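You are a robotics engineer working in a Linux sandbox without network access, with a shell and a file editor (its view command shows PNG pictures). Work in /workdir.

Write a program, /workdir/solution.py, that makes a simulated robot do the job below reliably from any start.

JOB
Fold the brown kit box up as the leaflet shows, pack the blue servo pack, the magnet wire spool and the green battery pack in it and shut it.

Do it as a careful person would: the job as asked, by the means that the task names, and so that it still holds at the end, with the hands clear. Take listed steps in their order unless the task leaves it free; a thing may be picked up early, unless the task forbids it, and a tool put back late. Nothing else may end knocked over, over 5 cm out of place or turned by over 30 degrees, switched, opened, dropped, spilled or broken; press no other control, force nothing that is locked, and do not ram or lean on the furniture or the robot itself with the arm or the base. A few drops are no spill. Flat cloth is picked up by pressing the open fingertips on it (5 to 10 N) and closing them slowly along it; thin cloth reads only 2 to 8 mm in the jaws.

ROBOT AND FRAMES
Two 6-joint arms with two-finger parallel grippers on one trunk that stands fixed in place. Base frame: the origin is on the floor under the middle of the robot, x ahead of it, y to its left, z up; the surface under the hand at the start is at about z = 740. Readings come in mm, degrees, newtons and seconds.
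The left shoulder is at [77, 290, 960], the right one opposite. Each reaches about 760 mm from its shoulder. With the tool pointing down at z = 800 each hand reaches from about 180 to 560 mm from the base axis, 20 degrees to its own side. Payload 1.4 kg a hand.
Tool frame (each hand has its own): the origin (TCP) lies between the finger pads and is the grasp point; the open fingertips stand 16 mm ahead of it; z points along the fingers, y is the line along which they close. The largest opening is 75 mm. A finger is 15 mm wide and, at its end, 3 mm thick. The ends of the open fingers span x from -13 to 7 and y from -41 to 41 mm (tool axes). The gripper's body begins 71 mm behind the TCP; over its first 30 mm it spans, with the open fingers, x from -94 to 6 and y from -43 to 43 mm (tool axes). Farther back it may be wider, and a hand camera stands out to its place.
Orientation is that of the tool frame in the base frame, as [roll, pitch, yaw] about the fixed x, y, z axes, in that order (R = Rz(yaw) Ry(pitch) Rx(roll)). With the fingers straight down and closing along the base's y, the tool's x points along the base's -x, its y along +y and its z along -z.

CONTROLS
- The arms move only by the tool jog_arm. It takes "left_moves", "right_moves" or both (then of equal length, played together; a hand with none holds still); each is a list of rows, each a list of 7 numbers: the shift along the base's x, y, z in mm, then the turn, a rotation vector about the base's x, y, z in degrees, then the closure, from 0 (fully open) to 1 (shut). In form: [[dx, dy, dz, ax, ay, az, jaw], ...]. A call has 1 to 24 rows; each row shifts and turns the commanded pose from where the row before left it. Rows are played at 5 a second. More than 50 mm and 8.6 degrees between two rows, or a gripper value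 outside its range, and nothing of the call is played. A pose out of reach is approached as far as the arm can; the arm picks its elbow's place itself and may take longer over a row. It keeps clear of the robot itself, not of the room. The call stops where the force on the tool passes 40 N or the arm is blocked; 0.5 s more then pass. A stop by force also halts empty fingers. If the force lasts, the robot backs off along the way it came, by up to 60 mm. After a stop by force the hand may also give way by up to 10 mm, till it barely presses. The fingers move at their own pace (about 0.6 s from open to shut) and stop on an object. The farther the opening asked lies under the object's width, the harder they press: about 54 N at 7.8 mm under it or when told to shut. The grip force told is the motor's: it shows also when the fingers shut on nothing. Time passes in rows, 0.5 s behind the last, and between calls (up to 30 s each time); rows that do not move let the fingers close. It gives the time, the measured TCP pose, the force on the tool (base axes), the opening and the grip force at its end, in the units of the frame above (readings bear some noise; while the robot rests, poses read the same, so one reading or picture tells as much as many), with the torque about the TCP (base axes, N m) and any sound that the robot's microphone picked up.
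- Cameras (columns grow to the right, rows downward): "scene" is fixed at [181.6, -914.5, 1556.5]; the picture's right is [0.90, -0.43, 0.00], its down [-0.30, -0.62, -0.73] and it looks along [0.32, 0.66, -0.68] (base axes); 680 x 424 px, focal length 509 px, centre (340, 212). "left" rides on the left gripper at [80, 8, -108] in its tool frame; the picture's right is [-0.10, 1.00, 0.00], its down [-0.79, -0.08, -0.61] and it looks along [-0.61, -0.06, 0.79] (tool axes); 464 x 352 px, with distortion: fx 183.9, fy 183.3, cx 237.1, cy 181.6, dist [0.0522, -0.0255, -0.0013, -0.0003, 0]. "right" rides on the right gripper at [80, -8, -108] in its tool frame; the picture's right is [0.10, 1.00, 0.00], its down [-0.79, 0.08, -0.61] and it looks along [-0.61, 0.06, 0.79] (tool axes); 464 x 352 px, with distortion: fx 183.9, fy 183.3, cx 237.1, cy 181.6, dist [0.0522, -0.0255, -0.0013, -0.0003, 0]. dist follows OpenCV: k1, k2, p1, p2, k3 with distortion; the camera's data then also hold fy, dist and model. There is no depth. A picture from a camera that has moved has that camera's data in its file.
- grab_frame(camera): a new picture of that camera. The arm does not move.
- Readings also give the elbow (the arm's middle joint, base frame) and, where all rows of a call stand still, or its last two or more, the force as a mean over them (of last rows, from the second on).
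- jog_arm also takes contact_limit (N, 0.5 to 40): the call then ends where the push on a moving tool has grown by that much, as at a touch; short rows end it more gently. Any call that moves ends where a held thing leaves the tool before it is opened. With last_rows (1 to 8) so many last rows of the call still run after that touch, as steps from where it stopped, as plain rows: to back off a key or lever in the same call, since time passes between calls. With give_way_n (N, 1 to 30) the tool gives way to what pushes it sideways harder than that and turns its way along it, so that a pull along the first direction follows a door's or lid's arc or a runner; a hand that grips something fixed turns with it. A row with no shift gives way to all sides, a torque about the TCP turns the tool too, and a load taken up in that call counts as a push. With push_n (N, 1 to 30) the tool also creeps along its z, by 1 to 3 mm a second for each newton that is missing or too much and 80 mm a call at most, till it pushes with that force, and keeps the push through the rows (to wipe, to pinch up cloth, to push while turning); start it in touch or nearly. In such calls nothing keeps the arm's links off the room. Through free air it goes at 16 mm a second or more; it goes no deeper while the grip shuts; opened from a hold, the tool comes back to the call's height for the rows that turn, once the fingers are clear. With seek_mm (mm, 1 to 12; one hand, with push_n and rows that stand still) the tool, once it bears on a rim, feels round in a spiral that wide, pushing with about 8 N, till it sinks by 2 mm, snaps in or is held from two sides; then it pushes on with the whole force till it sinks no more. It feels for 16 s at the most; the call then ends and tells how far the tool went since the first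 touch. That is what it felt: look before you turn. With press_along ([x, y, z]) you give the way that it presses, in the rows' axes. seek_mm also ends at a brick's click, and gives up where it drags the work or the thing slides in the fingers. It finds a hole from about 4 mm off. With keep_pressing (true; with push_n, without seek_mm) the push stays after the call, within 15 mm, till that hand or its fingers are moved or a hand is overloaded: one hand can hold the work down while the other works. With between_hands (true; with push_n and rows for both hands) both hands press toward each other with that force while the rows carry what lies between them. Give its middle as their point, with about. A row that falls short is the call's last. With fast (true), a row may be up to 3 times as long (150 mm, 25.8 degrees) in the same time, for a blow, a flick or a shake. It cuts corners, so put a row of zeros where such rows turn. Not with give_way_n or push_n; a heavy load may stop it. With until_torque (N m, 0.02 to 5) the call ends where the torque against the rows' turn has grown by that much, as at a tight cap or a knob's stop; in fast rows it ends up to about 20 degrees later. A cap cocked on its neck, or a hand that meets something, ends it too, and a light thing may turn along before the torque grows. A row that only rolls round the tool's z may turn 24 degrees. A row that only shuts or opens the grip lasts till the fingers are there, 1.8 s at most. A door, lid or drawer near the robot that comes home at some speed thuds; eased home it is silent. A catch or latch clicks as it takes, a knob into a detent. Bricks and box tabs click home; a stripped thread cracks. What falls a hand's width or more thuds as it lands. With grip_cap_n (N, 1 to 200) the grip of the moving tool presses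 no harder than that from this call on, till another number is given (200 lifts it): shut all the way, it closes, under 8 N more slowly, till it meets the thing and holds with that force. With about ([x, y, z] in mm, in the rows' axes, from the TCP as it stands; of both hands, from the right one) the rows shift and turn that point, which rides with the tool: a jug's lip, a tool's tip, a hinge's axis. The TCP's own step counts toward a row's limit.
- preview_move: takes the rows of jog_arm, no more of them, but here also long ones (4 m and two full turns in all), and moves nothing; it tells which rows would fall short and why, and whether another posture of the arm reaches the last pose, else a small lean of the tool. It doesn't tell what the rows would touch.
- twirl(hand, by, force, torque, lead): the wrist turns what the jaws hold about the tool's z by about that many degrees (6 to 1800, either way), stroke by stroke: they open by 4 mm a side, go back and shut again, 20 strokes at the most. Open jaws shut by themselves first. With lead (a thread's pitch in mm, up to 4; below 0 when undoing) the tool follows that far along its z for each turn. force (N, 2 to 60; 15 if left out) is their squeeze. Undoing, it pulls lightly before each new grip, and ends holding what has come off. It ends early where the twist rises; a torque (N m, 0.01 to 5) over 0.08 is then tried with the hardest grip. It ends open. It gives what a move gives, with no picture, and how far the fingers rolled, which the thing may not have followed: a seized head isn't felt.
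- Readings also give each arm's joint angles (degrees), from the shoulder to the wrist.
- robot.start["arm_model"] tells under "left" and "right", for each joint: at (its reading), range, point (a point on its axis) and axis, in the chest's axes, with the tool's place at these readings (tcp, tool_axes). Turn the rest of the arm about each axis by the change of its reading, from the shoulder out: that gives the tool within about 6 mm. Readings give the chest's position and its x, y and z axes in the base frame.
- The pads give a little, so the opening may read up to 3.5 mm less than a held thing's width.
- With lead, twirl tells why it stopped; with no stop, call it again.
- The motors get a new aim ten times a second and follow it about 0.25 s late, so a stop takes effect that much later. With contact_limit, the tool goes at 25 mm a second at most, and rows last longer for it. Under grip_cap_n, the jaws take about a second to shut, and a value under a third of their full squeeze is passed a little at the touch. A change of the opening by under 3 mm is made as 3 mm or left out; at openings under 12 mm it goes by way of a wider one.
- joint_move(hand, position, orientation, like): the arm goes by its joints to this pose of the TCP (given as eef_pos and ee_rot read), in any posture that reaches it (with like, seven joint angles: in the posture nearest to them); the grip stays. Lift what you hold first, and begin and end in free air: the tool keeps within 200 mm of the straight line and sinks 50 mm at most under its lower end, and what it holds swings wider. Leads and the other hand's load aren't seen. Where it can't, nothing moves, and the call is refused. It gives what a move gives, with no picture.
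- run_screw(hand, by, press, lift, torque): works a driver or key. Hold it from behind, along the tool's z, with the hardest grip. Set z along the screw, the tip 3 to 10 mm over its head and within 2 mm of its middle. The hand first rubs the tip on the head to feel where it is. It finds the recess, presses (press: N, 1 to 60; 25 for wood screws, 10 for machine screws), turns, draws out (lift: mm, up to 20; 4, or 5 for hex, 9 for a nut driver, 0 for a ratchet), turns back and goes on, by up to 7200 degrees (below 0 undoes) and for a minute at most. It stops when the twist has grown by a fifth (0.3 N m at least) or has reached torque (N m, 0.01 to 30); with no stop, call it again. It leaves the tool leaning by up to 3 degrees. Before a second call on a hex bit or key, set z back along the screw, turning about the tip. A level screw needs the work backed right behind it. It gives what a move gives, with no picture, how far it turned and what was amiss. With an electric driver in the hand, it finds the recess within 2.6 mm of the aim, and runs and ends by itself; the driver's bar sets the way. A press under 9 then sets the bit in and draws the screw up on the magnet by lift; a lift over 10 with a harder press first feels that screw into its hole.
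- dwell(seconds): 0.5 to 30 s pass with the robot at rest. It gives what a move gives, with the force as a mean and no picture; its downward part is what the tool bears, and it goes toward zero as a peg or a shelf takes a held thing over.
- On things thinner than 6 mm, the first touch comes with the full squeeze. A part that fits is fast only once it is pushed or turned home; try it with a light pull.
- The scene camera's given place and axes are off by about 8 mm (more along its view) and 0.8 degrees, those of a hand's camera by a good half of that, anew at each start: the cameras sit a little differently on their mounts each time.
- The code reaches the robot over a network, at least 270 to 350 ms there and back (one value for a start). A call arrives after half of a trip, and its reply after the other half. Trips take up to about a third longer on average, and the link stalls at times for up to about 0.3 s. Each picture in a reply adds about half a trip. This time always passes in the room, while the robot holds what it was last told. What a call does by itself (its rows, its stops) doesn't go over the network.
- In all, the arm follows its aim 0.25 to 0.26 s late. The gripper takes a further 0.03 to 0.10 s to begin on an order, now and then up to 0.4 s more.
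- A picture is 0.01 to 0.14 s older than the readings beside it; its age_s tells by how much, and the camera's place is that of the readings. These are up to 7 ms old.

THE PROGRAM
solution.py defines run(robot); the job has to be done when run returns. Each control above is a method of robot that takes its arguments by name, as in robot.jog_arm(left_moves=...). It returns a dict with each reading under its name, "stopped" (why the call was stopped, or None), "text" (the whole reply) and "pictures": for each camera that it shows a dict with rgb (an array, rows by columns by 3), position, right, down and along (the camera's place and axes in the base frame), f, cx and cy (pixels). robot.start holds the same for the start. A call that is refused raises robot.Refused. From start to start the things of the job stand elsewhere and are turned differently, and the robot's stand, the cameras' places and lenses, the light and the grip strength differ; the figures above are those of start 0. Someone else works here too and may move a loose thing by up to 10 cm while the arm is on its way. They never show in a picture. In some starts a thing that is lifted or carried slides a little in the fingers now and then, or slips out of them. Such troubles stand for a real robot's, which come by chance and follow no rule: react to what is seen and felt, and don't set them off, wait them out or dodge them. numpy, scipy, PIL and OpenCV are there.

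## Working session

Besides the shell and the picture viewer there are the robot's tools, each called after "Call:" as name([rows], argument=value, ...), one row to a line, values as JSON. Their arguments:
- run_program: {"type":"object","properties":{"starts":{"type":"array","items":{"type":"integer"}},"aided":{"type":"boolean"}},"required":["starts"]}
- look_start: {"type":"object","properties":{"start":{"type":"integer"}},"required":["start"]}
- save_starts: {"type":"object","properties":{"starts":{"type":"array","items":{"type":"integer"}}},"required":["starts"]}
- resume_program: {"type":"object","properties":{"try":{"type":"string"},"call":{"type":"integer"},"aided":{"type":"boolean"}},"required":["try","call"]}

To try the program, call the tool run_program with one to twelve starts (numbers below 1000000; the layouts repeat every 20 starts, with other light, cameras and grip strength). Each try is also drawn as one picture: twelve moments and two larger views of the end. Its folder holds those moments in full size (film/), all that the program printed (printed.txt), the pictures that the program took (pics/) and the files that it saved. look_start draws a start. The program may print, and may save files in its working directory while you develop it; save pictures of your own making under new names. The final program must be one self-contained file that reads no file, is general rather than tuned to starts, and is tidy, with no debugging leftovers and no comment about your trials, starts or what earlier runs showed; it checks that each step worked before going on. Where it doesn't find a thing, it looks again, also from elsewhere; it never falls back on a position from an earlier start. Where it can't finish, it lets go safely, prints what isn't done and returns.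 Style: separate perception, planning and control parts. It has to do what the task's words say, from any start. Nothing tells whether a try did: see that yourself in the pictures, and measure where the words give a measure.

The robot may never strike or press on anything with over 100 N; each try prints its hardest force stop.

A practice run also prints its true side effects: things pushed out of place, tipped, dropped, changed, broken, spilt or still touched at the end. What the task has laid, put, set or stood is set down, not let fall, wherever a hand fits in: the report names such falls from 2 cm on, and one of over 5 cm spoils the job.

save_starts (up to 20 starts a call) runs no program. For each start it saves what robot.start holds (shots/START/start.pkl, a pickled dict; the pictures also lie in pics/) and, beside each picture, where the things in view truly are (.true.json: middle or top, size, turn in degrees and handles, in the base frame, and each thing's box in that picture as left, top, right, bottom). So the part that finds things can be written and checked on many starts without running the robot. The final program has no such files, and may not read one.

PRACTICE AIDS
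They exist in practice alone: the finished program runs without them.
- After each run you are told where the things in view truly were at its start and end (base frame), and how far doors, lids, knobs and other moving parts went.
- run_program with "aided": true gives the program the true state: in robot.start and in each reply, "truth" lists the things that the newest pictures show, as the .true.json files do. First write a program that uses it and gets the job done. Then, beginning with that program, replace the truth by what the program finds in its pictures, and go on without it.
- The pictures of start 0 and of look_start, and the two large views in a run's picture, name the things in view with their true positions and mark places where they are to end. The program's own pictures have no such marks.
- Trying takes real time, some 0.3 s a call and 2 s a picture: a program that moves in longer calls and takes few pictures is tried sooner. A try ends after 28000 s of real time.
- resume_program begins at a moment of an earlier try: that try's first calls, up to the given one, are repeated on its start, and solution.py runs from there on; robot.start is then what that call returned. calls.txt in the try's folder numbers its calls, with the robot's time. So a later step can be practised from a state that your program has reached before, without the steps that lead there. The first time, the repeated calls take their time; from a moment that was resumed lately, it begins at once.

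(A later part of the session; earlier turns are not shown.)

Call:
run_program(starts=[15,17,18,3,6,9,10,16,19,0,1,13], aided=true)

```text
start 15: the program ran to its end; ended at 1101 s after 454 calls; force stops 1, the hardest at 40 N; side effects: none; picture: runs/083_start15/film.png
truly, at the start (base frame, mm): brown kit box middle [370.0, 62.0, 741.0], turned -179.0 degrees; blue servo pack middle [599.0, 108.0, 752.0], turned 80.0 degrees; brown kit box inside top [370.0, 60.0, 743.0], turned -179.0 degrees; magnet wire spool middle [598.0, -19.0, 751.0], turned 16.0 degrees; green battery pack middle [564.0, -115.0, 751.0], turned -117.0 degrees; brown kit box right lid wing middle [276.0, -137.0, 741.0], turned to 0.0 degrees (shut 90.0, open 0.0); brown kit box right front ear middle [259.0, 160.0, 741.0], turned to -0.0 degrees (shut 90.0, open 0.0); brown kit box front wall middle [368.0, 161.0, 741.0], turned to -0.0 degrees (shut 90.0, open 0.0); brown kit box lid middle [374.0, -132.0, 741.0], turned to 0.0 degrees (shut 90.0, open 0.0); brown kit box wall top middle [367.0, 189.0, 741.0], turned to -0.0 degrees (shut 90.0, open 0.0); brown kit box right side middle [261.0, 59.0, 741.0], turned to -0.0 degrees (shut 90.0, open 0.0); brown kit box right back ear middle [264.0, -39.0, 741.0], turned to 0.0 degrees (shut 90.0, open 0.0); brown kit box inner wall middle [367.0, 216.0, 741.0], turned to 0.0 degrees (shut 90.0, open 0.0); brown kit box back wall middle [372.0, -38.0, 741.0], turned to -0.0 degrees (shut 90.0, open 0.0); brown kit box lid flap middle [376.0, -221.0, 741.0], turned to 0.0 degrees (shut 90.0, open 0.0); brown kit box left lid wing middle [472.0, -133.0, 741.0], turned to 0.0 degrees (shut 90.0, open 0.0)
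truly, at the end (base frame, mm): brown kit box middle [342.0, -87.0, 741.0], turned 175.0 degrees; blue servo pack middle [305.0, -113.0, 755.0], turned 174.0 degrees; brown kit box inside top [342.0, -89.0, 743.0], turned 175.0 degrees; magnet wire spool middle [366.0, -99.0, 754.0], turned 41.0 degrees; green battery pack middle [312.0, -59.0, 754.0], turned 176.0 degrees; red t-shirt middle [345.0, 402.0, 775.0], its own corners (two of the hem, then the upper outer ends) [[300.0, 396.0, 743.0], [340.0, 389.0, 741.0], [391.0, 329.0, 741.0], [325.0, 503.0, 741.0]], the middle of its top edge [399.0, 416.0, 747.0], 20% lying open; folded blue t-shirt middle [395.0, -355.0, 771.0], turned -91.0 degrees; folded blue t-shirt middle [400.0, -351.0, 750.0], turned -93.0 degrees; brown kit box right back ear middle [279.0, -153.0, 766.0], turned to 89.4 degrees (shut 90.0, open 0.0); brown kit box back wall middle [335.0, -162.0, 766.0], turned to 87.7 degrees (shut 90.0, open 0.0); brown kit box left back ear middle [392.0, -163.0, 766.0], turned to 89.7 degrees (shut 90.0, open 0.0); brown kit box lid middle [341.0, -94.0, 787.0], turned to 95.0 degrees (shut 90.0, open 0.0); blue tray middle [329.0, -570.0, 757.0], turned -90.0 degrees; brown kit box right lid wing middle [263.0, -85.0, 768.0], turned to 93.4 degrees (shut 90.0, open 0.0); brown kit box right side middle [258.0, -80.0, 766.0], turned to 89.7 degrees (shut 90.0, open 0.0); brown kit box left lid wing middle [418.0, -99.0, 769.0], turned to 96.5 degrees (shut 90.0, open 0.0)
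truly, parts that move: brown kit box right lid wing turns from 90 (shut) to 0 (open) degrees: 0 at the start, 0 to 166.1 on the way, 93.4 at the end; brown kit box right front ear turns from 90 (shut) to 0 (open) degrees: -0 at the start, -20.4 to 149.7 on the way, 89.6 at the end; brown kit box front wall turns from 90 (shut) to 0 (open) degrees: -0 at the start, -0.8 to 90.6 on the way, 89.4 at the end; brown kit box lid turns from 90 (shut) to 0 (open) degrees: 0 at the start, -0.3 to 95 on the way, 95 at the end; brown kit box wall top turns from 90 (shut) to 0 (open) degrees: -0 at the start, -0.5 to 89 on the way, 87 at the end; brown kit box right side turns from 90 (shut) to 0 (open) degrees: -0 at the start, -0 to 146 on the way, 89.7 at the end; brown kit box right back ear turns from 90 (shut) to 0 (open) degrees: 0 at the start, -20.6 to 157.1 on the way, 89.4 at the end; brown kit box inner wall turns from 90 (shut) to 0 (open) degrees: 0 at the start, 0 to 128.3 on the way, 92.2 at the end

start 17: the program ran to its end; ended at 1380 s after 591 calls; force stops 0; side effects: kit box lid is still touched; kit box flap is still touched; picture: runs/083_start17/film.png
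truly, at the start (base frame, mm): brown kit box middle [336.0, 55.0, 741.0], turned -176.0 degrees; blue servo pack middle [580.0, 123.0, 752.0], turned 176.0 degrees; brown kit box inside top [336.0, 53.0, 743.0], turned -176.0 degrees; magnet wire spool middle [584.0, 33.0, 751.0], turned 9.0 degrees; green battery pack middle [589.0, -62.0, 751.0], turned -92.0 degrees; blue tray middle [329.0, -570.0, 757.0], turned -90.0 degrees; folded blue t-shirt middle [396.0, -350.0, 771.0], turned -89.0 degrees; folded blue t-shirt middle [399.0, -346.0, 750.0], turned -91.0 degrees; brown kit box inner wall middle [326.0, 209.0, 741.0], turned to 0.0 degrees (shut 90.0, open 0.0); brown kit box wall top middle [328.0, 182.0, 741.0], turned to -0.0 degrees (shut 90.0, open 0.0); brown kit box front wall middle [329.0, 154.0, 741.0], turned to -0.0 degrees (shut 90.0, open 0.0); brown kit box left front ear middle [438.0, 162.0, 741.0], turned to -0.0 degrees (shut 90.0, open 0.0); red t-shirt middle [345.0, 402.0, 775.0], its own corners (two of the hem, then the upper outer ends) [[300.0, 396.0, 743.0], [340.0, 389.0, 741.0], [391.0, 329.0, 741.0], [325.0, 503.0, 741.0]], the middle of its top edge [399.0, 416.0, 747.0], 20% lying open; yellow tray middle [532.0, -570.0, 755.0], turned -90.0 degrees; brown kit box right front ear middle [221.0, 148.0, 741.0], turned to -0.0 degrees (shut 90.0, open 0.0); brown kit box left side middle [444.0, 62.0, 741.0], turned to -0.0 degrees (shut 90.0, open 0.0)
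truly, at the end (base frame, mm): brown kit box middle [348.0, -110.0, 741.0], turned 176.0 degrees; blue servo pack middle [311.0, -135.0, 755.0], turned 172.0 degrees; green battery pack middle [589.0, -62.0, 751.0], turned -92.0 degrees; brown kit box lid flap middle [352.0, -51.0, 812.0], turned to 93.7 degrees (shut 90.0, open 0.0); brown kit box inner wall middle [354.0, -34.0, 790.0], turned to 77.6 degrees (shut 90.0, open 0.0); brown kit box lid middle [347.0, -122.0, 811.0], turned to 76.9 degrees (shut 90.0, open 0.0); brown kit box wall top middle [355.0, -9.0, 786.0], turned to 44.0 degrees (shut 90.0, open 0.0); brown kit box front wall middle [355.0, -22.0, 762.0], turned to 56.2 degrees (shut 90.0, open 0.0); brown kit box left front ear middle [408.0, -43.0, 766.0], turned to 89.2 degrees (shut 90.0, open 0.0); brown kit box right front ear middle [299.0, -35.0, 766.0], turned to 89.5 degrees (shut 90.0, open 0.0); brown kit box left lid wing middle [427.0, -119.0, 794.0], turned to 92.3 degrees (shut 90.0, open 0.0); brown kit box right lid wing middle [269.0, -108.0, 794.0], turned to 91.0 degrees (shut 90.0, open 0.0); brown kit box left side middle [432.0, -116.0, 766.0], turned to 90.0 degrees (shut 90.0, open 0.0); brown kit box right side middle [264.0, -104.0, 766.0], turned to 90.0 degrees (shut 90.0, open 0.0); brown kit box back wall middle [343.0, -187.0, 766.0], turned to 85.7 degrees (shut 90.0, open 0.0); brown kit box left back ear middle [400.0, -186.0, 766.0], turned to 89.3 degrees (shut 90.0, open 0.0)
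truly, parts that move: brown kit box inner wall turns from 90 (shut) to 0 (open) degrees: 0 at the start, 0 to 136.1 on the way, 77.6 at the end; brown kit box wall top turns from 90 (shut) to 0 (open) degrees: -0 at the start, -1 to 80.4 on the way, 44 at the end; brown kit box front wall turns from 90 (shut) to 0 (open) degrees: -0 at the start, -0.1 to 91 on the way, 56.2 at the end; brown kit box left front ear turns from 90 (shut) to 0 (open) degrees: -0 at the start, -31.9 to 153.1 on the way, 89.2 at the end; brown kit box right front ear turns from 90 (shut) to 0 (open) degrees: -0 at the start, -27.8 to 156.1 on the way, 89.5 at the end; brown kit box left side turns from 90 (shut) to 0 (open) degrees: -0 at the start, -0 to 147.9 on the way, 90 at the end; brown kit box lid flap turns from 90 (shut) to 0 (open) degrees: 0 at the start, 0 to 116.4 on the way, 93.7 at the end; brown kit box right lid wing turns from 90 (shut) to 0 (open) degrees: 0 at the start, 0 to 165.6 on the way, 91 at the end

start 18: the program ran to its end; ended at 994 s after 411 calls; force stops 0; side effects: none; picture: runs/083_start18/film.png
truly, at the start (base frame, mm): brown kit box middle [295.0, -95.0, 741.0], turned -161.0 degrees; blue servo pack middle [525.0, -1.0, 752.0], turned -90.0 degrees; brown kit box inside top [296.0, -97.0, 743.0], turned -161.0 degrees; magnet wire spool middle [513.0, -101.0, 751.0], turned 90.0 degrees; green battery pack middle [550.0, -216.0, 751.0], turned 132.0 degrees; brown kit box back wall middle [328.0, -189.0, 741.0], turned to -0.0 degrees (shut 90.0, open 0.0); brown kit box lid middle [358.0, -278.0, 741.0], turned to 0.0 degrees (shut 90.0, open 0.0); brown kit box wall top middle [254.0, 25.0, 741.0], turned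 to -0.0 degrees (shut 90.0, open 0.0); brown kit box inner wall middle [245.0, 51.0, 741.0], turned to 0.0 degrees (shut 90.0, open 0.0); brown kit box front wall middle [263.0, -2.0, 741.0], turned to -0.0 degrees (shut 90.0, open 0.0); brown kit box right back ear middle [225.0, -224.0, 741.0], turned to 0.0 degrees (shut 90.0, open 0.0); brown kit box right lid wing middle [267.0, -313.0, 741.0], turned to 0.0 degrees (shut 90.0, open 0.0); brown kit box left front ear middle [365.0, 35.0, 741.0], turned to -0.0 degrees (shut 90.0, open 0.0); brown kit box left lid wing middle [452.0, -249.0, 741.0], turned to 0.0 degrees (shut 90.0, open 0.0); brown kit box left back ear middle [430.0, -153.0, 741.0], turned to 0.0 degrees (shut 90.0, open 0.0); brown kit box lid flap middle [388.0, -363.0, 741.0], turned to 0.0 degrees (shut 90.0, open 0.0)
truly, at the end (base frame, mm): brown kit box middle [350.0, -70.0, 741.0], turned 172.0 degrees; blue servo pack middle [314.0, -94.0, 755.0], turned 177.0 degrees; brown kit box inside top [350.0, -72.0, 743.0], turned 172.0 degrees; magnet wire spool middle [379.0, -78.0, 754.0], turned 93.0 degrees; red t-shirt middle [295.0, 251.0, 775.0], its own corners (two of the hem, then the upper outer ends) [[250.0, 246.0, 743.0], [290.0, 239.0, 741.0], [341.0, 179.0, 741.0], [275.0, 353.0, 741.0]], the middle of its top edge [349.0, 266.0, 747.0], 20% lying open; folded blue t-shirt middle [343.0, -510.0, 771.0], turned -89.0 degrees; folded blue t-shirt middle [346.0, -506.0, 750.0], turned -92.0 degrees; brown kit box back wall middle [340.0, -145.0, 766.0], turned to 87.6 degrees (shut 90.0, open 0.0); brown kit box right back ear middle [284.0, -133.0, 766.0], turned to 89.7 degrees (shut 90.0, open 0.0); brown kit box left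 back ear middle [397.0, -148.0, 766.0], turned to 89.6 degrees (shut 90.0, open 0.0); brown kit box lid middle [349.0, -77.0, 788.0], turned to 94.7 degrees (shut 90.0, open 0.0); brown kit box right lid wing middle [270.0, -64.0, 769.0], turned to 88.3 degrees (shut 90.0, open 0.0); green t-shirt middle [553.0, 264.0, 775.0], its own corners (two of the hem, then the upper outer ends) [[598.0, 270.0, 743.0], [558.0, 277.0, 741.0], [507.0, 337.0, 741.0], [573.0, 163.0, 741.0]], the middle of its top edge [499.0, 250.0, 747.0], 20% lying open; brown kit box left lid wing middle [427.0, -85.0, 769.0], turned to 92.8 degrees (shut 90.0, open 0.0); brown kit box right side middle [266.0, -59.0, 766.0], turned to 89.6 degrees (shut 90.0, open 0.0); brown kit box left side middle [433.0, -81.0, 766.0], turned to 89.6 degrees (shut 90.0, open 0.0)
truly, parts that move: brown kit box back wall turns from 90 (shut) to 0 (open) degrees: -0 at the start, -2.6 to 90.5 on the way, 87.6 at the end; brown kit box lid turns from 90 (shut) to 0 (open) degrees: 0 at the start, -0.3 to 94.7 on the way, 94.7 at the end; brown kit box wall top turns from 90 (shut) to 0 (open) degrees: -0 at the start, -0.4 to 88.7 on the way, 82.8 at the end; brown kit box inner wall turns from 90 (shut) to 0 (open) degrees: 0 at the start, 0 to 134.8 on the way, 96.3 at the end; brown kit box front wall turns from 90 (shut) to 0 (open) degrees: -0 at the start, -1.8 to 90.6 on the way, 89.4 at the end; brown kit box right back ear turns from 90 (shut) to 0 (open) degrees: 0 at the start, -28.4 to 157.8 on the way, 89.7 at the end; brown kit box right lid wing turns from 90 (shut) to 0 (open) degrees: 0 at the start, 0 to 159.9 on the way, 88.3 at the end; brown kit box left front ear turns from 90 (shut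) to 0 (open) degrees: -0 at the start, -27.4 to 154.4 on the way, 89.6 at the end

start 3: the program ran to its end; ended at 1082 s after 463 calls; force stops 0; side effects: none; picture: runs/083_start3/film.png
truly, at the start (base frame, mm): brown kit box middle [342.0, 32.0, 741.0], turned 155.0 degrees; blue servo pack middle [526.0, 123.0, 752.0], turned 157.0 degrees; brown kit box inside top [341.0, 31.0, 743.0], turned 155.0 degrees; magnet wire spool middle [520.0, -8.0, 751.0], turned -102.0 degrees; green battery pack middle [545.0, -137.0, 751.0], turned -77.0 degrees; brown kit box back wall middle [300.0, -58.0, 741.0], turned to -0.0 degrees (shut 90.0, open 0.0); brown kit box lid middle [261.0, -143.0, 741.0], turned to 0.0 degrees (shut 90.0, open 0.0); brown kit box left back ear middle [399.0, -103.0, 741.0], turned to 0.0 degrees (shut 90.0, open 0.0); brown kit box left lid wing middle [349.0, -187.0, 741.0], turned to 0.0 degrees (shut 90.0, open 0.0); brown kit box right back ear middle [202.0, -12.0, 741.0], turned to 0.0 degrees (shut 90.0, open 0.0); brown kit box right lid wing middle [171.0, -105.0, 741.0], turned to 0.0 degrees (shut 90.0, open 0.0); brown kit box left side middle [441.0, -13.0, 741.0], turned to -0.0 degrees (shut 90.0, open 0.0); brown kit box lid flap middle [224.0, -224.0, 741.0], turned to 0.0 degrees (shut 90.0, open 0.0); brown kit box right front ear middle [286.0, 169.0, 741.0], turned to -0.0 degrees (shut 90.0, open 0.0); brown kit box right side middle [243.0, 78.0, 741.0], turned to -0.0 degrees (shut 90.0, open 0.0); brown kit box front wall middle [384.0, 123.0, 741.0], turned to -0.0 degrees (shut 90.0, open 0.0)
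truly, at the end (base frame, mm): brown kit box middle [302.0, -60.0, 741.0], turned -176.0 degrees; blue servo pack middle [261.0, -64.0, 755.0], turned -176.0 degrees; brown kit box inside top [302.0, -61.0, 743.0], turned -176.0 degrees; magnet wire spool middle [334.0, -61.0, 754.0], turned -88.0 degrees; green battery pack middle [533.0, -158.0, 751.0], turned -79.0 degrees; red t-shirt middle [295.0, 352.0, 775.0], its own corners (two of the hem, then the upper outer ends) [[249.0, 346.0, 743.0], [290.0, 339.0, 741.0], [341.0, 279.0, 741.0], [275.0, 453.0, 741.0]], the middle of its top edge [349.0, 366.0, 747.0], 21% lying open; folded blue t-shirt middle [346.0, -400.0, 771.0], turned -89.0 degrees; folded blue t-shirt middle [349.0, -396.0, 750.0], turned -91.0 degrees; brown kit box back wall middle [307.0, -135.0, 766.0], turned to 87.7 degrees (shut 90.0, open 0.0); brown kit box right back ear middle [251.0, -135.0, 766.0], turned to 89.5 degrees (shut 90.0, open 0.0); green t-shirt middle [553.0, 364.0, 775.0], its own corners (two of the hem, then the upper outer ends) [[598.0, 370.0, 743.0], [558.0, 377.0, 741.0], [507.0, 437.0, 741.0], [573.0, 263.0, 741.0]], the middle of its top edge [499.0, 350.0, 747.0], 20% lying open; brown kit box lid middle [302.0, -67.0, 787.0], turned to 95.0 degrees (shut 90.0, open 0.0); blue tray middle [279.0, -620.0, 757.0], turned -90.0 degrees; brown kit box right lid wing middle [225.0, -70.0, 769.0], turned to 95.3 degrees (shut 90.0, open 0.0); brown kit box right side middle [218.0, -65.0, 766.0], turned to 90.0 degrees (shut 90.0, open 0.0); brown kit box left lid wing middle [380.0, -59.0, 769.0], turned to 96.6 degrees (shut 90.0, open 0.0)
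truly, parts that move: brown kit box back wall turns from 90 (shut) to 0 (open) degrees: -0 at the start, -1.7 to 90.5 on the way, 87.7 at the end; brown kit box lid turns from 90 (shut) to 0 (open) degrees: 0 at the start, -0.2 to 95 on the way, 95 at the end; brown kit box left back ear turns from 90 (shut) to 0 (open) degrees: 0 at the start, -24.8 to 155 on the way, 84.3 at the end; brown kit box left lid wing turns from 90 (shut) to 0 (open) degrees: 0 at the start, 0 to 171.5 on the way, 96.6 at the end; brown kit box right back ear turns from 90 (shut) to 0 (open) degrees: 0 at the start, -45.3 to 157 on the way, 89.5 at the end; brown kit box right lid wing turns from 90 (shut) to 0 (open) degrees: 0 at the start, 0 to 169.7 on the way, 95.3 at the end; brown kit box left side turns from 90 (shut) to 0 (open) degrees: -0 at the start, -0 to 147.5 on the way, 89.7 at the end; brown kit box lid flap turns from 90 (shut) to 0 (open) degrees: 0 at the start, 0 to 113.1 on the way, 84.6 at the end

start 6: the program ran to its end; ended at 1220 s after 503 calls; force stops 0; side effects: none; picture: runs/083_start6/film.png
truly, at the start (base frame, mm): brown kit box middle [327.0, -20.0, 741.0], turned -177.0 degrees; blue servo pack middle [599.0, 72.0, 752.0], turned -62.0 degrees; brown kit box inside top [327.0, -22.0, 743.0], turned -177.0 degrees; magnet wire spool middle [586.0, -22.0, 751.0], turned 109.0 degrees; green battery pack middle [574.0, -161.0, 751.0], turned 86.0 degrees; brown kit box lid middle [338.0, -213.0, 741.0], turned to 0.0 degrees (shut 90.0, open 0.0); brown kit box back wall middle [332.0, -119.0, 741.0], turned to -0.0 degrees (shut 90.0, open 0.0); brown kit box left lid wing middle [436.0, -211.0, 741.0], turned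 to 0.0 degrees (shut 90.0, open 0.0); brown kit box right lid wing middle [240.0, -221.0, 741.0], turned to 0.0 degrees (shut 90.0, open 0.0); brown kit box left back ear middle [441.0, -113.0, 741.0], turned to 0.0 degrees (shut 90.0, open 0.0); brown kit box inner wall middle [318.0, 134.0, 741.0], turned to 0.0 degrees (shut 90.0, open 0.0); brown kit box lid flap middle [342.0, -302.0, 741.0], turned to 0.0 degrees (shut 90.0, open 0.0); brown kit box wall top middle [320.0, 107.0, 741.0], turned to -0.0 degrees (shut 90.0, open 0.0); brown kit box right back ear middle [224.0, -125.0, 741.0], turned to 0.0 degrees (shut 90.0, open 0.0); brown kit box front wall middle [321.0, 79.0, 741.0], turned to -0.0 degrees (shut 90.0, open 0.0); red t-shirt middle [345.0, 301.0, 775.0], its own corners (two of the hem, then the upper outer ends) [[300.0, 296.0, 743.0], [340.0, 289.0, 741.0], [391.0, 229.0, 741.0], [325.0, 403.0, 741.0]], the middle of its top edge [399.0, 316.0, 747.0], 20% lying open
truly, at the end (base frame, mm): brown kit box middle [298.0, -42.0, 741.0], turned -175.0 degrees; blue servo pack middle [277.0, -77.0, 755.0], turned -174.0 degrees; brown kit box inside top [298.0, -44.0, 743.0], turned -175.0 degrees; magnet wire spool middle [329.0, -39.0, 765.0], turned 152.0 degrees; green battery pack middle [262.0, -19.0, 754.0], turned 179.0 degrees; red t-shirt middle [345.0, 301.0, 775.0], its own corners (two of the hem, then the upper outer ends) [[300.0, 296.0, 743.0], [340.0, 289.0, 741.0], [391.0, 229.0, 741.0], [325.0, 403.0, 741.0]], the middle of its top edge [399.0, 316.0, 747.0], 20% lying open; folded blue t-shirt middle [396.0, -450.0, 771.0], turned -89.0 degrees; folded blue t-shirt middle [399.0, -446.0, 750.0], turned -91.0 degrees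; brown kit box back wall middle [304.0, -118.0, 766.0], turned to 87.5 degrees (shut 90.0, open 0.0); brown kit box right back ear middle [247.0, -118.0, 766.0], turned to 89.4 degrees (shut 90.0, open 0.0); brown kit box left back ear middle [360.0, -109.0, 766.0], turned to 89.8 degrees (shut 90.0, open 0.0); brown kit box lid middle [298.0, -49.0, 789.0], turned to 93.8 degrees (shut 90.0, open 0.0); brown kit box wall top middle [292.0, 29.0, 791.0], turned to 81.2 degrees (shut 90.0, open 0.0); brown kit box right lid wing middle [218.0, -53.0, 770.0], turned to 87.9 degrees (shut 90.0, open 0.0); green t-shirt middle [603.0, 315.0, 775.0], its own corners (two of the hem, then the upper outer ends) [[648.0, 320.0, 743.0], [608.0, 327.0, 741.0], [557.0, 387.0, 741.0], [623.0, 213.0, 741.0]], the middle of its top edge [549.0, 300.0, 747.0], 20% lying open; brown kit box front wall middle [292.0, 32.0, 766.0], turned to 89.5 degrees (shut 90.0, open 0.0)
truly, parts that move: brown kit box lid turns from 90 (shut) to 0 (open) degrees: 0 at the start, -0.1 to 93.8 on the way, 93.8 at the end; brown kit box back wall turns from 90 (shut) to 0 (open) degrees: -0 at the start, -2.3 to 90.5 on the way, 87.5 at the end; brown kit box left lid wing turns from 90 (shut) to 0 (open) degrees: 0 at the start, 0 to 172 on the way, 95.8 at the end; brown kit box right lid wing turns from 90 (shut) to 0 (open) degrees: 0 at the start, 0 to 157.4 on the way, 87.9 at the end; brown kit box left back ear turns from 90 (shut) to 0 (open) degrees: 0 at the start, -22.5 to 151.4 on the way, 89.8 at the end; brown kit box inner wall turns from 90 (shut) to 0 (open) degrees: 0 at the start, 0 to 138.9 on the way, 97.8 at the end; brown kit box lid flap turns from 90 (shut) to 0 (open)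 degrees: 0 at the start, 0 to 112.9 on the way, 85.9 at the end; brown kit box wall top turns from 90 (shut) to 0 (open) degrees: -0 at the start, -4.1 to 87.6 on the way, 81.2 at the end

start 9: the program ran to its end; ended at 1380 s after 537 calls; force stops 0; side effects: kit box is still touched; kit box lid is still touched; picture: runs/083_start9/film.png
truly, at the start (base frame, mm): brown kit box middle [501.0, 121.0, 741.0], turned 166.0 degrees; blue servo pack middle [664.0, 133.0, 752.0], turned 77.0 degrees; brown kit box inside top [501.0, 119.0, 743.0], turned 166.0 degrees; magnet wire spool middle [665.0, 46.0, 751.0], turned 168.0 degrees; green battery pack middle [646.0, -105.0, 751.0], turned 130.0 degrees; brown kit box right side middle [396.0, 147.0, 741.0], turned to -0.0 degrees (shut 90.0, open 0.0); brown kit box right front ear middle [420.0, 244.0, 741.0], turned to -0.0 degrees (shut 90.0, open 0.0); brown kit box right lid wing middle [359.0, -46.0, 741.0], turned to 0.0 degrees (shut 90.0, open 0.0); brown kit box lid flap middle [434.0, -154.0, 741.0], turned to 0.0 degrees (shut 90.0, open 0.0); brown kit box right back ear middle [372.0, 51.0, 741.0], turned to 0.0 degrees (shut 90.0, open 0.0); brown kit box lid middle [455.0, -67.0, 741.0], turned to 0.0 degrees (shut 90.0, open 0.0); brown kit box front wall middle [525.0, 217.0, 741.0], turned to -0.0 degrees (shut 90.0, open 0.0); red t-shirt middle [395.0, 401.0, 775.0], its own corners (two of the hem, then the upper outer ends) [[350.0, 396.0, 743.0], [390.0, 389.0, 741.0], [441.0, 329.0, 741.0], [375.0, 503.0, 741.0]], the middle of its top edge [449.0, 416.0, 747.0], 20% lying open; brown kit box wall top middle [532.0, 244.0, 741.0], turned to -0.0 degrees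 (shut 90.0, open 0.0); brown kit box inner wall middle [538.0, 271.0, 741.0], turned to 0.0 degrees (shut 90.0, open 0.0); brown kit box back wall middle [478.0, 24.0, 741.0], turned to -0.0 degrees (shut 90.0, open 0.0)
truly, at the end (base frame, mm): brown kit box middle [407.0, 104.0, 741.0], turned -161.0 degrees; blue servo pack middle [664.0, 133.0, 752.0], turned 76.0 degrees; brown kit box inside top [408.0, 102.0, 743.0], turned -161.0 degrees; magnet wire spool middle [665.0, 46.0, 751.0], turned 168.0 degrees; green battery pack middle [646.0, -105.0, 751.0], turned 130.0 degrees; brown kit box lid flap middle [438.0, 15.0, 938.0], turned to 60.5 degrees (shut 90.0, open 0.0); brown kit box inner wall middle [385.0, 168.0, 767.0], turned to 91.5 degrees (shut 90.0, open 0.0); brown kit box lid middle [440.0, 9.0, 857.0], turned to 9.4 degrees (shut 90.0, open 0.0); brown kit box front wall middle [382.0, 174.0, 766.0], turned to 89.4 degrees (shut 90.0, open 0.0); brown kit box wall top middle [384.0, 171.0, 791.0], turned to 87.6 degrees (shut 90.0, open 0.0); brown kit box left side middle [486.0, 131.0, 766.0], turned to 90.3 degrees (shut 90.0, open 0.0); brown kit box right lid wing middle [361.0, 1.0, 863.0], turned to 97.7 degrees (shut 90.0, open 0.0); brown kit box left back ear middle [484.0, 55.0, 766.0], turned to 88.6 degrees (shut 90.0, open 0.0); brown kit box back wall middle [434.0, 26.0, 765.0], turned to 72.1 degrees (shut 90.0, open 0.0); brown kit box right side middle [328.0, 76.0, 766.0], turned to 90.1 degrees (shut 90.0, open 0.0); brown kit box left lid wing middle [510.0, 53.0, 863.0], turned to 87.3 degrees (shut 90.0, open 0.0)
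truly, parts that move: brown kit box right side turns from 90 (shut) to 0 (open) degrees: -0 at the start, -0 to 148.8 on the way, 90.1 at the end; brown kit box right front ear turns from 90 (shut) to 0 (open) degrees: -0 at the start, -28 to 156.7 on the way, 89.6 at the end; brown kit box right lid wing turns from 90 (shut) to 0 (open) degrees: 0 at the start, 0 to 172 on the way, 97.7 at the end; brown kit box lid flap turns from 90 (shut) to 0 (open) degrees: 0 at the start, 0 to 113 on the way, 60.5 at the end; brown kit box right back ear turns from 90 (shut) to 0 (open) degrees: 0 at the start, -28.2 to 157.4 on the way, 85.7 at the end; brown kit box lid turns from 90 (shut) to 0 (open) degrees: 0 at the start, -0.3 to 9.4 on the way, 9.4 at the end; brown kit box front wall turns from 90 (shut) to 0 (open) degrees: -0 at the start, -2.1 to 90.7 on the way, 89.4 at the end; brown kit box wall top turns from 90 (shut) to 0 (open) degrees: -0 at the start, -2 to 90.1 on the way, 87.6 at the end

start 10: the program ran to its end; ended at 1384 s after 545 calls; force stops 0; side effects: none; picture: runs/083_start10/film.png
truly, at the start (base frame, mm): brown kit box middle [447.0, 5.0, 741.0], turned 174.0 degrees; blue servo pack middle [627.0, 33.0, 752.0], turned -22.0 degrees; brown kit box inside top [447.0, 3.0, 743.0], turned 174.0 degrees; magnet wire spool middle [649.0, -117.0, 751.0], turned -42.0 degrees; green battery pack middle [626.0, -201.0, 751.0], turned 110.0 degrees; brown kit box right lid wing middle [328.0, -180.0, 741.0], turned to 0.0 degrees (shut 90.0, open 0.0); brown kit box right front ear middle [350.0, 116.0, 741.0], turned to -0.0 degrees (shut 90.0, open 0.0); brown kit box right back ear middle [328.0, -82.0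, 741.0], turned to 0.0 degrees (shut 90.0, open 0.0); brown kit box right side middle [339.0, 16.0, 741.0], turned to -0.0 degrees (shut 90.0, open 0.0); brown kit box lid middle [426.0, -188.0, 741.0], turned to 0.0 degrees (shut 90.0, open 0.0); brown kit box back wall middle [436.0, -94.0, 741.0], turned to -0.0 degrees (shut 90.0, open 0.0); brown kit box lid flap middle [417.0, -276.0, 741.0], turned to 0.0 degrees (shut 90.0, open 0.0); brown kit box front wall middle [457.0, 103.0, 741.0], turned to -0.0 degrees (shut 90.0, open 0.0); brown kit box wall top middle [460.0, 131.0, 741.0], turned to -0.0 degrees (shut 90.0, open 0.0); brown kit box inner wall middle [463.0, 158.0, 741.0], turned to 0.0 degrees (shut 90.0, open 0.0); red t-shirt middle [395.0, 302.0, 775.0], its own corners (two of the hem, then the upper outer ends) [[350.0, 296.0, 743.0], [390.0, 289.0, 741.0], [441.0, 229.0, 741.0], [375.0, 403.0, 741.0]], the middle of its top edge [449.0, 316.0, 747.0], 20% lying open
truly, at the end (base frame, mm): brown kit box middle [463.0, 18.0, 742.0], turned 159.0 degrees; blue servo pack middle [627.0, 33.0, 752.0], turned -22.0 degrees; brown kit box inside top [462.0, 16.0, 743.0], turned 159.0 degrees; magnet wire spool middle [649.0, -117.0, 751.0], turned -42.0 degrees; green battery pack middle [628.0, -201.0, 751.0], turned 108.0 degrees; brown kit box right lid wing middle [301.0, -130.0, 744.0], turned to 8.9 degrees (shut 90.0, open 0.0); brown kit box lid middle [393.0, -162.0, 741.0], turned to 0.0 degrees (shut 90.0, open 0.0); brown kit box right back ear middle [383.0, -31.0, 766.0], turned to 84.0 degrees (shut 90.0, open 0.0); brown kit box lid flap middle [364.0, -239.0, 757.0], turned to 52.2 degrees (shut 90.0, open 0.0); brown kit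 box back wall middle [427.0, -75.0, 742.0], turned to -0.1 degrees (shut 90.0, open 0.0); red t-shirt middle [395.0, 301.0, 775.0], its own corners (two of the hem, then the upper outer ends) [[350.0, 296.0, 743.0], [390.0, 289.0, 741.0], [442.0, 229.0, 741.0], [375.0, 403.0, 741.0]], the middle of its top edge [449.0, 316.0, 747.0], 20% lying open; brown kit box left lid wing middle [464.0, -193.0, 760.0], turned to 97.5 degrees (shut 90.0, open 0.0); brown kit box right side middle [385.0, 48.0, 766.0], turned to 90.2 degrees (shut 90.0, open 0.0); brown kit box left back ear middle [490.0, -71.0, 766.0], turned to 85.5 degrees (shut 90.0, open 0.0); brown kit box left side middle [542.0, -13.0, 766.0], turned to 89.3 degrees (shut 90.0, open 0.0); brown kit box wall top middle [489.0, 85.0, 791.0], turned to 88.8 degrees (shut 90.0, open 0.0)
truly, parts that move: brown kit box right lid wing turns from 90 (shut) to 0 (open) degrees: 0 at the start, 0 to 8.9 on the way, 8.9 at the end; brown kit box right front ear turns from 90 (shut) to 0 (open) degrees: -0 at the start, -28.8 to 157.2 on the way, 89.6 at the end; brown kit box right back ear turns from 90 (shut) to 0 (open) degrees: 0 at the start, -28.8 to 156 on the way, 84 at the end; brown kit box right side turns from 90 (shut) to 0 (open) degrees: -0 at the start, -0 to 147.2 on the way, 90.2 at the end; brown kit box lid turns from 90 (shut) to 0 (open) degrees: 0 at the start, -0.3 to 1.2 on the way, 0 at the end; brown kit box back wall turns from 90 (shut) to 0 (open) degrees: -0 at the start, -1.6 to 1.5 on the way, -0.1 at the end; brown kit box lid flap turns from 90 (shut) to 0 (open) degrees: 0 at the start, 0 to 106.8 on the way, 52.2 at the end; brown kit box front wall turns from 90 (shut) to 0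 (open) degrees: -0 at the start, -1.6 to 90.7 on the way, 89.4 at the end

start 16: the program ran to its end; ended at 1383 s after 544 calls; force stops 1, the hardest at 40 N; side effects: none; picture: runs/083_start16/film.png
truly, at the start (base frame, mm): brown kit box middle [397.0, 133.0, 741.0], turned -179.0 degrees; blue servo pack middle [580.0, 218.0, 752.0], turned -103.0 degrees; brown kit box inside top [397.0, 131.0, 743.0], turned -179.0 degrees; magnet wire spool middle [603.0, 122.0, 751.0], turned -113.0 degrees; green battery pack middle [595.0, -56.0, 751.0], turned -14.0 degrees; brown kit box right front ear middle [286.0, 231.0, 741.0], turned to -0.0 degrees (shut 90.0, open 0.0); brown kit box front wall middle [395.0, 232.0, 741.0], turned to -0.0 degrees (shut 90.0, open 0.0); brown kit box wall top middle [394.0, 260.0, 741.0], turned to -0.0 degrees (shut 90.0, open 0.0); brown kit box inner wall middle [394.0, 288.0, 741.0], turned to 0.0 degrees (shut 90.0, open 0.0); brown kit box right side middle [288.0, 131.0, 741.0], turned to -0.0 degrees (shut 90.0, open 0.0); brown kit box right lid wing middle [303.0, -65.0, 741.0], turned to 0.0 degrees (shut 90.0, open 0.0); brown kit box right back ear middle [290.0, 32.0, 741.0], turned to 0.0 degrees (shut 90.0, open 0.0); brown kit box left front ear middle [503.0, 236.0, 741.0], turned to -0.0 degrees (shut 90.0, open 0.0); red t-shirt middle [345.0, 452.0, 775.0], its own corners (two of the hem, then the upper outer ends) [[299.0, 446.0, 743.0], [340.0, 439.0, 741.0], [391.0, 380.0, 741.0], [325.0, 554.0, 741.0]], the middle of its top edge [398.0, 466.0, 747.0], 20% lying open; brown kit box lid middle [401.0, -60.0, 741.0], turned to 0.0 degrees (shut 90.0, open 0.0); brown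 kit box left side middle [505.0, 135.0, 741.0], turned to -0.0 degrees (shut 90.0, open 0.0)
truly, at the end (base frame, mm): brown kit box middle [336.0, 2.0, 741.0], turned -164.0 degrees; blue servo pack middle [316.0, -38.0, 755.0], turned 14.0 degrees; brown kit box inside top [336.0, 1.0, 743.0], turned -164.0 degrees; magnet wire spool middle [603.0, 122.0, 751.0], turned -113.0 degrees; green battery pack middle [595.0, -56.0, 751.0], turned -14.0 degrees; brown kit box left side middle [417.0, 26.0, 766.0], turned to 89.4 degrees (shut 90.0, open 0.0); red t-shirt middle [345.0, 452.0, 775.0], its own corners (two of the hem, then the upper outer ends) [[299.0, 446.0, 743.0], [340.0, 439.0, 741.0], [391.0, 380.0, 741.0], [325.0, 554.0, 741.0]], the middle of its top edge [398.0, 466.0, 747.0], 20% lying open; brown kit box left back ear middle [411.0, -53.0, 766.0], turned to 84.6 degrees (shut 90.0, open 0.0); brown kit box left lid wing middle [458.0, -134.0, 825.0], turned to 91.0 degrees (shut 90.0, open 0.0); brown kit box wall top middle [316.0, 71.0, 791.0], turned to 87.6 degrees (shut 90.0, open 0.0); brown kit box inner wall middle [317.0, 68.0, 767.0], turned to 91.6 degrees (shut 90.0, open 0.0); brown kit box front wall middle [315.0, 74.0, 766.0], turned to 89.4 degrees (shut 90.0, open 0.0); brown kit box back wall middle [362.0, -89.0, 755.0], turned to 34.3 degrees (shut 90.0, open 0.0); brown kit box lid middle [384.0, -163.0, 808.0], turned to 0.1 degrees (shut 90.0, open 0.0); brown kit box right back ear middle [302.0, -84.0, 766.0], turned to 85.5 degrees (shut 90.0, open 0.0); brown kit box right side middle [255.0, -21.0, 766.0], turned to 89.8 degrees (shut 90.0, open 0.0)
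truly, parts that move: brown kit box right front ear turns from 90 (shut) to 0 (open) degrees: -0 at the start, -27.9 to 157.4 on the way, 89.6 at the end; brown kit box front wall turns from 90 (shut) to 0 (open) degrees: -0 at the start, -0.4 to 90.7 on the way, 89.4 at the end; brown kit box wall top turns from 90 (shut) to 0 (open) degrees: -0 at the start, -0.4 to 90.4 on the way, 87.6 at the end; brown kit box inner wall turns from 90 (shut) to 0 (open) degrees: 0 at the start, -0.1 to 138.8 on the way, 91.6 at the end; brown kit box right side turns from 90 (shut) to 0 (open) degrees: -0 at the start, -0 to 148.6 on the way, 89.8 at the end; brown kit box right lid wing turns from 90 (shut) to 0 (open) degrees: 0 at the start, 0 to 171 on the way, 97.7 at the end; brown kit box right back ear turns from 90 (shut) to 0 (open) degrees: 0 at the start, -28.1 to 156.8 on the way, 85.5 at the end; brown kit box left front ear turns from 90 (shut) to 0 (open) degrees: -0 at the start, -28.4 to 156.7 on the way, 89.6 at the end

start 19: the program ran to its end; ended at 1150 s after 489 calls; force stops 0; side effects: none; picture: runs/083_start19/film.png
truly, at the start (base frame, mm): brown kit box middle [361.0, 141.0, 741.0], turned -161.0 degrees; blue servo pack middle [616.0, 181.0, 752.0], turned 58.0 degrees; brown kit box inside top [361.0, 140.0, 743.0], turned -161.0 degrees; magnet wire spool middle [566.0, 89.0, 751.0], turned 81.0 degrees; green battery pack middle [576.0, 8.0, 751.0], turned -69.0 degrees; brown kit box right back ear middle [290.0, 13.0, 741.0], turned to 0.0 degrees (shut 90.0, open 0.0); brown kit box right lid wing middle [331.0, -76.0, 741.0], turned to 0.0 degrees (shut 90.0, open 0.0); brown kit box right side middle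 [258.0, 106.0, 741.0], turned to -0.0 degrees (shut 90.0, open 0.0); brown kit box back wall middle [393.0, 47.0, 741.0], turned to -0.0 degrees (shut 90.0, open 0.0); brown kit box lid middle [423.0, -42.0, 741.0], turned to 0.0 degrees (shut 90.0, open 0.0); brown kit box wall top middle [320.0, 262.0, 741.0], turned to -0.0 degrees (shut 90.0, open 0.0); brown kit box inner wall middle [311.0, 288.0, 741.0], turned to 0.0 degrees (shut 90.0, open 0.0); brown kit box front wall middle [329.0, 235.0, 741.0], turned to -0.0 degrees (shut 90.0, open 0.0); brown kit box right front ear middle [226.0, 201.0, 741.0], turned to -0.0 degrees (shut 90.0, open 0.0); brown kit box lid flap middle [452.0, -126.0, 741.0], turned to 0.0 degrees (shut 90.0, open 0.0); brown kit box left front ear middle [431.0, 271.0, 741.0], turned to -0.0 degrees (shut 90.0, open 0.0)
truly, at the end (base frame, mm): brown kit box middle [300.0, -49.0, 741.0], turned 178.0 degrees; blue servo pack middle [265.0, -79.0, 755.0], turned 174.0 degrees; brown kit box inside top [300.0, -51.0, 743.0], turned 178.0 degrees; magnet wire spool middle [331.0, -53.0, 754.0], turned 155.0 degrees; green battery pack middle [267.0, -20.0, 754.0], turned -2.0 degrees; folded blue t-shirt middle [395.0, -313.0, 771.0], turned -88.0 degrees; red t-shirt middle [345.0, 452.0, 775.0], its own corners (two of the hem, then the upper outer ends) [[299.0, 446.0, 743.0], [340.0, 439.0, 741.0], [391.0, 380.0, 741.0], [325.0, 554.0, 741.0]], the middle of its top edge [398.0, 466.0, 747.0], 20% lying open; folded blue t-shirt middle [397.0, -309.0, 750.0], turned -91.0 degrees; blue tray middle [329.0, -520.0, 757.0], turned -90.0 degrees; brown kit box back wall middle [298.0, -125.0, 766.0], turned to 87.6 degrees (shut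 90.0, open 0.0); brown kit box left back ear middle [354.0, -122.0, 766.0], turned to 89.4 degrees (shut 90.0, open 0.0); brown kit box right back ear middle [241.0, -119.0, 766.0], turned to 89.5 degrees (shut 90.0, open 0.0); brown kit box lid middle [300.0, -56.0, 787.0], turned to 95.0 degrees (shut 90.0, open 0.0); brown kit box left lid wing middle [380.0, -57.0, 769.0], turned to 89.1 degrees (shut 90.0, open 0.0); brown kit box right lid wing middle [220.0, -51.0, 769.0], turned to 89.1 degrees (shut 90.0, open 0.0); brown kit box left side middle [384.0, -52.0, 766.0], turned to 89.8 degrees (shut 90.0, open 0.0)
truly, parts that move: brown kit box right back ear turns from 90 (shut) to 0 (open) degrees: 0 at the start, -26.1 to 157.3 on the way, 89.5 at the end; brown kit box right lid wing turns from 90 (shut) to 0 (open) degrees: 0 at the start, -0.2 to 162.7 on the way, 89.1 at the end; brown kit box right side turns from 90 (shut) to 0 (open) degrees: -0 at the start, -0 to 147.8 on the way, 89.7 at the end; brown kit box back wall turns from 90 (shut) to 0 (open) degrees: -0 at the start, -2 to 90.5 on the way, 87.6 at the end; brown kit box lid turns from 90 (shut) to 0 (open) degrees: 0 at the start, -0.4 to 95 on the way, 95 at the end; brown kit box wall top turns from 90 (shut) to 0 (open) degrees: -0 at the start, -0.4 to 88.5 on the way, 84.4 at the end; brown kit box inner wall turns from 90 (shut) to 0 (open) degrees: 0 at the start, 0 to 137.5 on the way, 94.6 at the end; brown kit box front wall turns from 90 (shut) to 0 (open) degrees: -0 at the start, -0.4 to 90.6 on the way, 89.4 at the end

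start 0: the program ran to its end; ended at 1043 s after 444 calls; force stops 0; side effects: none; picture: runs/083_start0/film.png
truly, at the start (base frame, mm): brown kit box middle [306.0, 16.0, 741.0], turned 166.0 degrees; blue servo pack middle [556.0, 111.0, 752.0], turned 74.0 degrees; brown kit box inside top [305.0, 14.0, 743.0], turned 166.0 degrees; magnet wire spool middle [542.0, 10.0, 751.0], turned 63.0 degrees; green battery pack middle [519.0, -115.0, 751.0], turned 67.0 degrees; brown kit box front wall middle [330.0, 112.0, 741.0], turned to -0.0 degrees (shut 90.0, open 0.0); brown kit box wall top middle [337.0, 139.0, 741.0], turned to -0.0 degrees (shut 90.0, open 0.0); brown kit box back wall middle [281.0, -80.0, 741.0], turned to -0.0 degrees (shut 90.0, open 0.0); brown kit box inner wall middle [344.0, 166.0, 741.0], turned to 0.0 degrees (shut 90.0, open 0.0); brown kit box lid middle [258.0, -171.0, 741.0], turned to 0.0 degrees (shut 90.0, open 0.0); brown kit box left back ear middle [386.0, -106.0, 741.0], turned to 0.0 degrees (shut 90.0, open 0.0); brown kit box right front ear middle [225.0, 140.0, 741.0], turned to -0.0 degrees (shut 90.0, open 0.0); brown kit box left lid wing middle [352.0, -199.0, 741.0], turned to 0.0 degrees (shut 90.0, open 0.0); brown kit box left front ear middle [435.0, 87.0, 741.0], turned to -0.0 degrees (shut 90.0, open 0.0); brown kit box right side middle [200.0, 43.0, 741.0], turned to -0.0 degrees (shut 90.0, open 0.0); brown kit box right lid wing middle [162.0, -150.0, 741.0], turned to 0.0 degrees (shut 90.0, open 0.0)
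truly, at the end (base frame, mm): brown kit box middle [296.0, -35.0, 741.0], turned -174.0 degrees; blue servo pack middle [266.0, -67.0, 755.0], turned 5.0 degrees; brown kit box inside top [296.0, -37.0, 743.0], turned -174.0 degrees; magnet wire spool middle [327.0, -30.0, 754.0], turned 103.0 degrees; green battery pack middle [267.0, -12.0, 754.0], turned 8.0 degrees; red t-shirt middle [295.0, 352.0, 775.0], its own corners (two of the hem, then the upper outer ends) [[250.0, 346.0, 743.0], [290.0, 339.0, 741.0], [341.0, 279.0, 741.0], [275.0, 453.0, 741.0]], the middle of its top edge [349.0, 366.0, 747.0], 20% lying open; folded blue t-shirt middle [346.0, -402.0, 771.0], turned -89.0 degrees; folded blue t-shirt middle [349.0, -398.0, 750.0], turned -92.0 degrees; brown kit box back wall middle [304.0, -111.0, 766.0], turned to 87.6 degrees (shut 90.0, open 0.0); brown kit box right back ear middle [247.0, -113.0, 766.0], turned to 89.4 degrees (shut 90.0, open 0.0); brown kit box left back ear middle [360.0, -101.0, 766.0], turned to 89.4 degrees (shut 90.0, open 0.0); green t-shirt middle [553.0, 364.0, 775.0], its own corners (two of the hem, then the upper outer ends) [[598.0, 370.0, 743.0], [558.0, 377.0, 741.0], [507.0, 437.0, 741.0], [573.0, 263.0, 741.0]], the middle of its top edge [499.0, 350.0, 747.0], 20% lying open; blue tray middle [279.0, -620.0, 757.0], turned -90.0 degrees; brown kit box lid middle [297.0, -42.0, 787.0], turned to 95.1 degrees (shut 90.0, open 0.0); brown kit box wall top middle [288.0, 36.0, 791.0], turned to 82.4 degrees (shut 90.0, open 0.0); brown kit box right lid wing middle [217.0, -49.0, 768.0], turned to 87.9 degrees (shut 90.0, open 0.0)
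truly, parts that move: brown kit box front wall turns from 90 (shut) to 0 (open) degrees: -0 at the start, -2.8 to 90.7 on the way, 89.5 at the end; brown kit box wall top turns from 90 (shut) to 0 (open) degrees: -0 at the start, -3.4 to 88.4 on the way, 82.4 at the end; brown kit box back wall turns from 90 (shut) to 0 (open) degrees: -0 at the start, -2.1 to 90.5 on the way, 87.6 at the end; brown kit box inner wall turns from 90 (shut) to 0 (open) degrees: 0 at the start, 0 to 139.4 on the way, 96.7 at the end; brown kit box lid turns from 90 (shut) to 0 (open) degrees: 0 at the start, -0.3 to 95.1 on the way, 95.1 at the end; brown kit box left back ear turns from 90 (shut) to 0 (open) degrees: 0 at the start, -29.9 to 156.2 on the way, 89.4 at the end; brown kit box right front ear turns from 90 (shut) to 0 (open) degrees: -0 at the start, -31.2 to 156.6 on the way, 89.6 at the end; brown kit box left lid wing turns from 90 (shut) to 0 (open) degrees: 0 at the start, 0 to 172 on the way, 96.1 at the end

start 1: the program ran to its end; ended at 1278 s after 563 calls; force stops 0; side effects: none; picture: runs/083_start1/film.png
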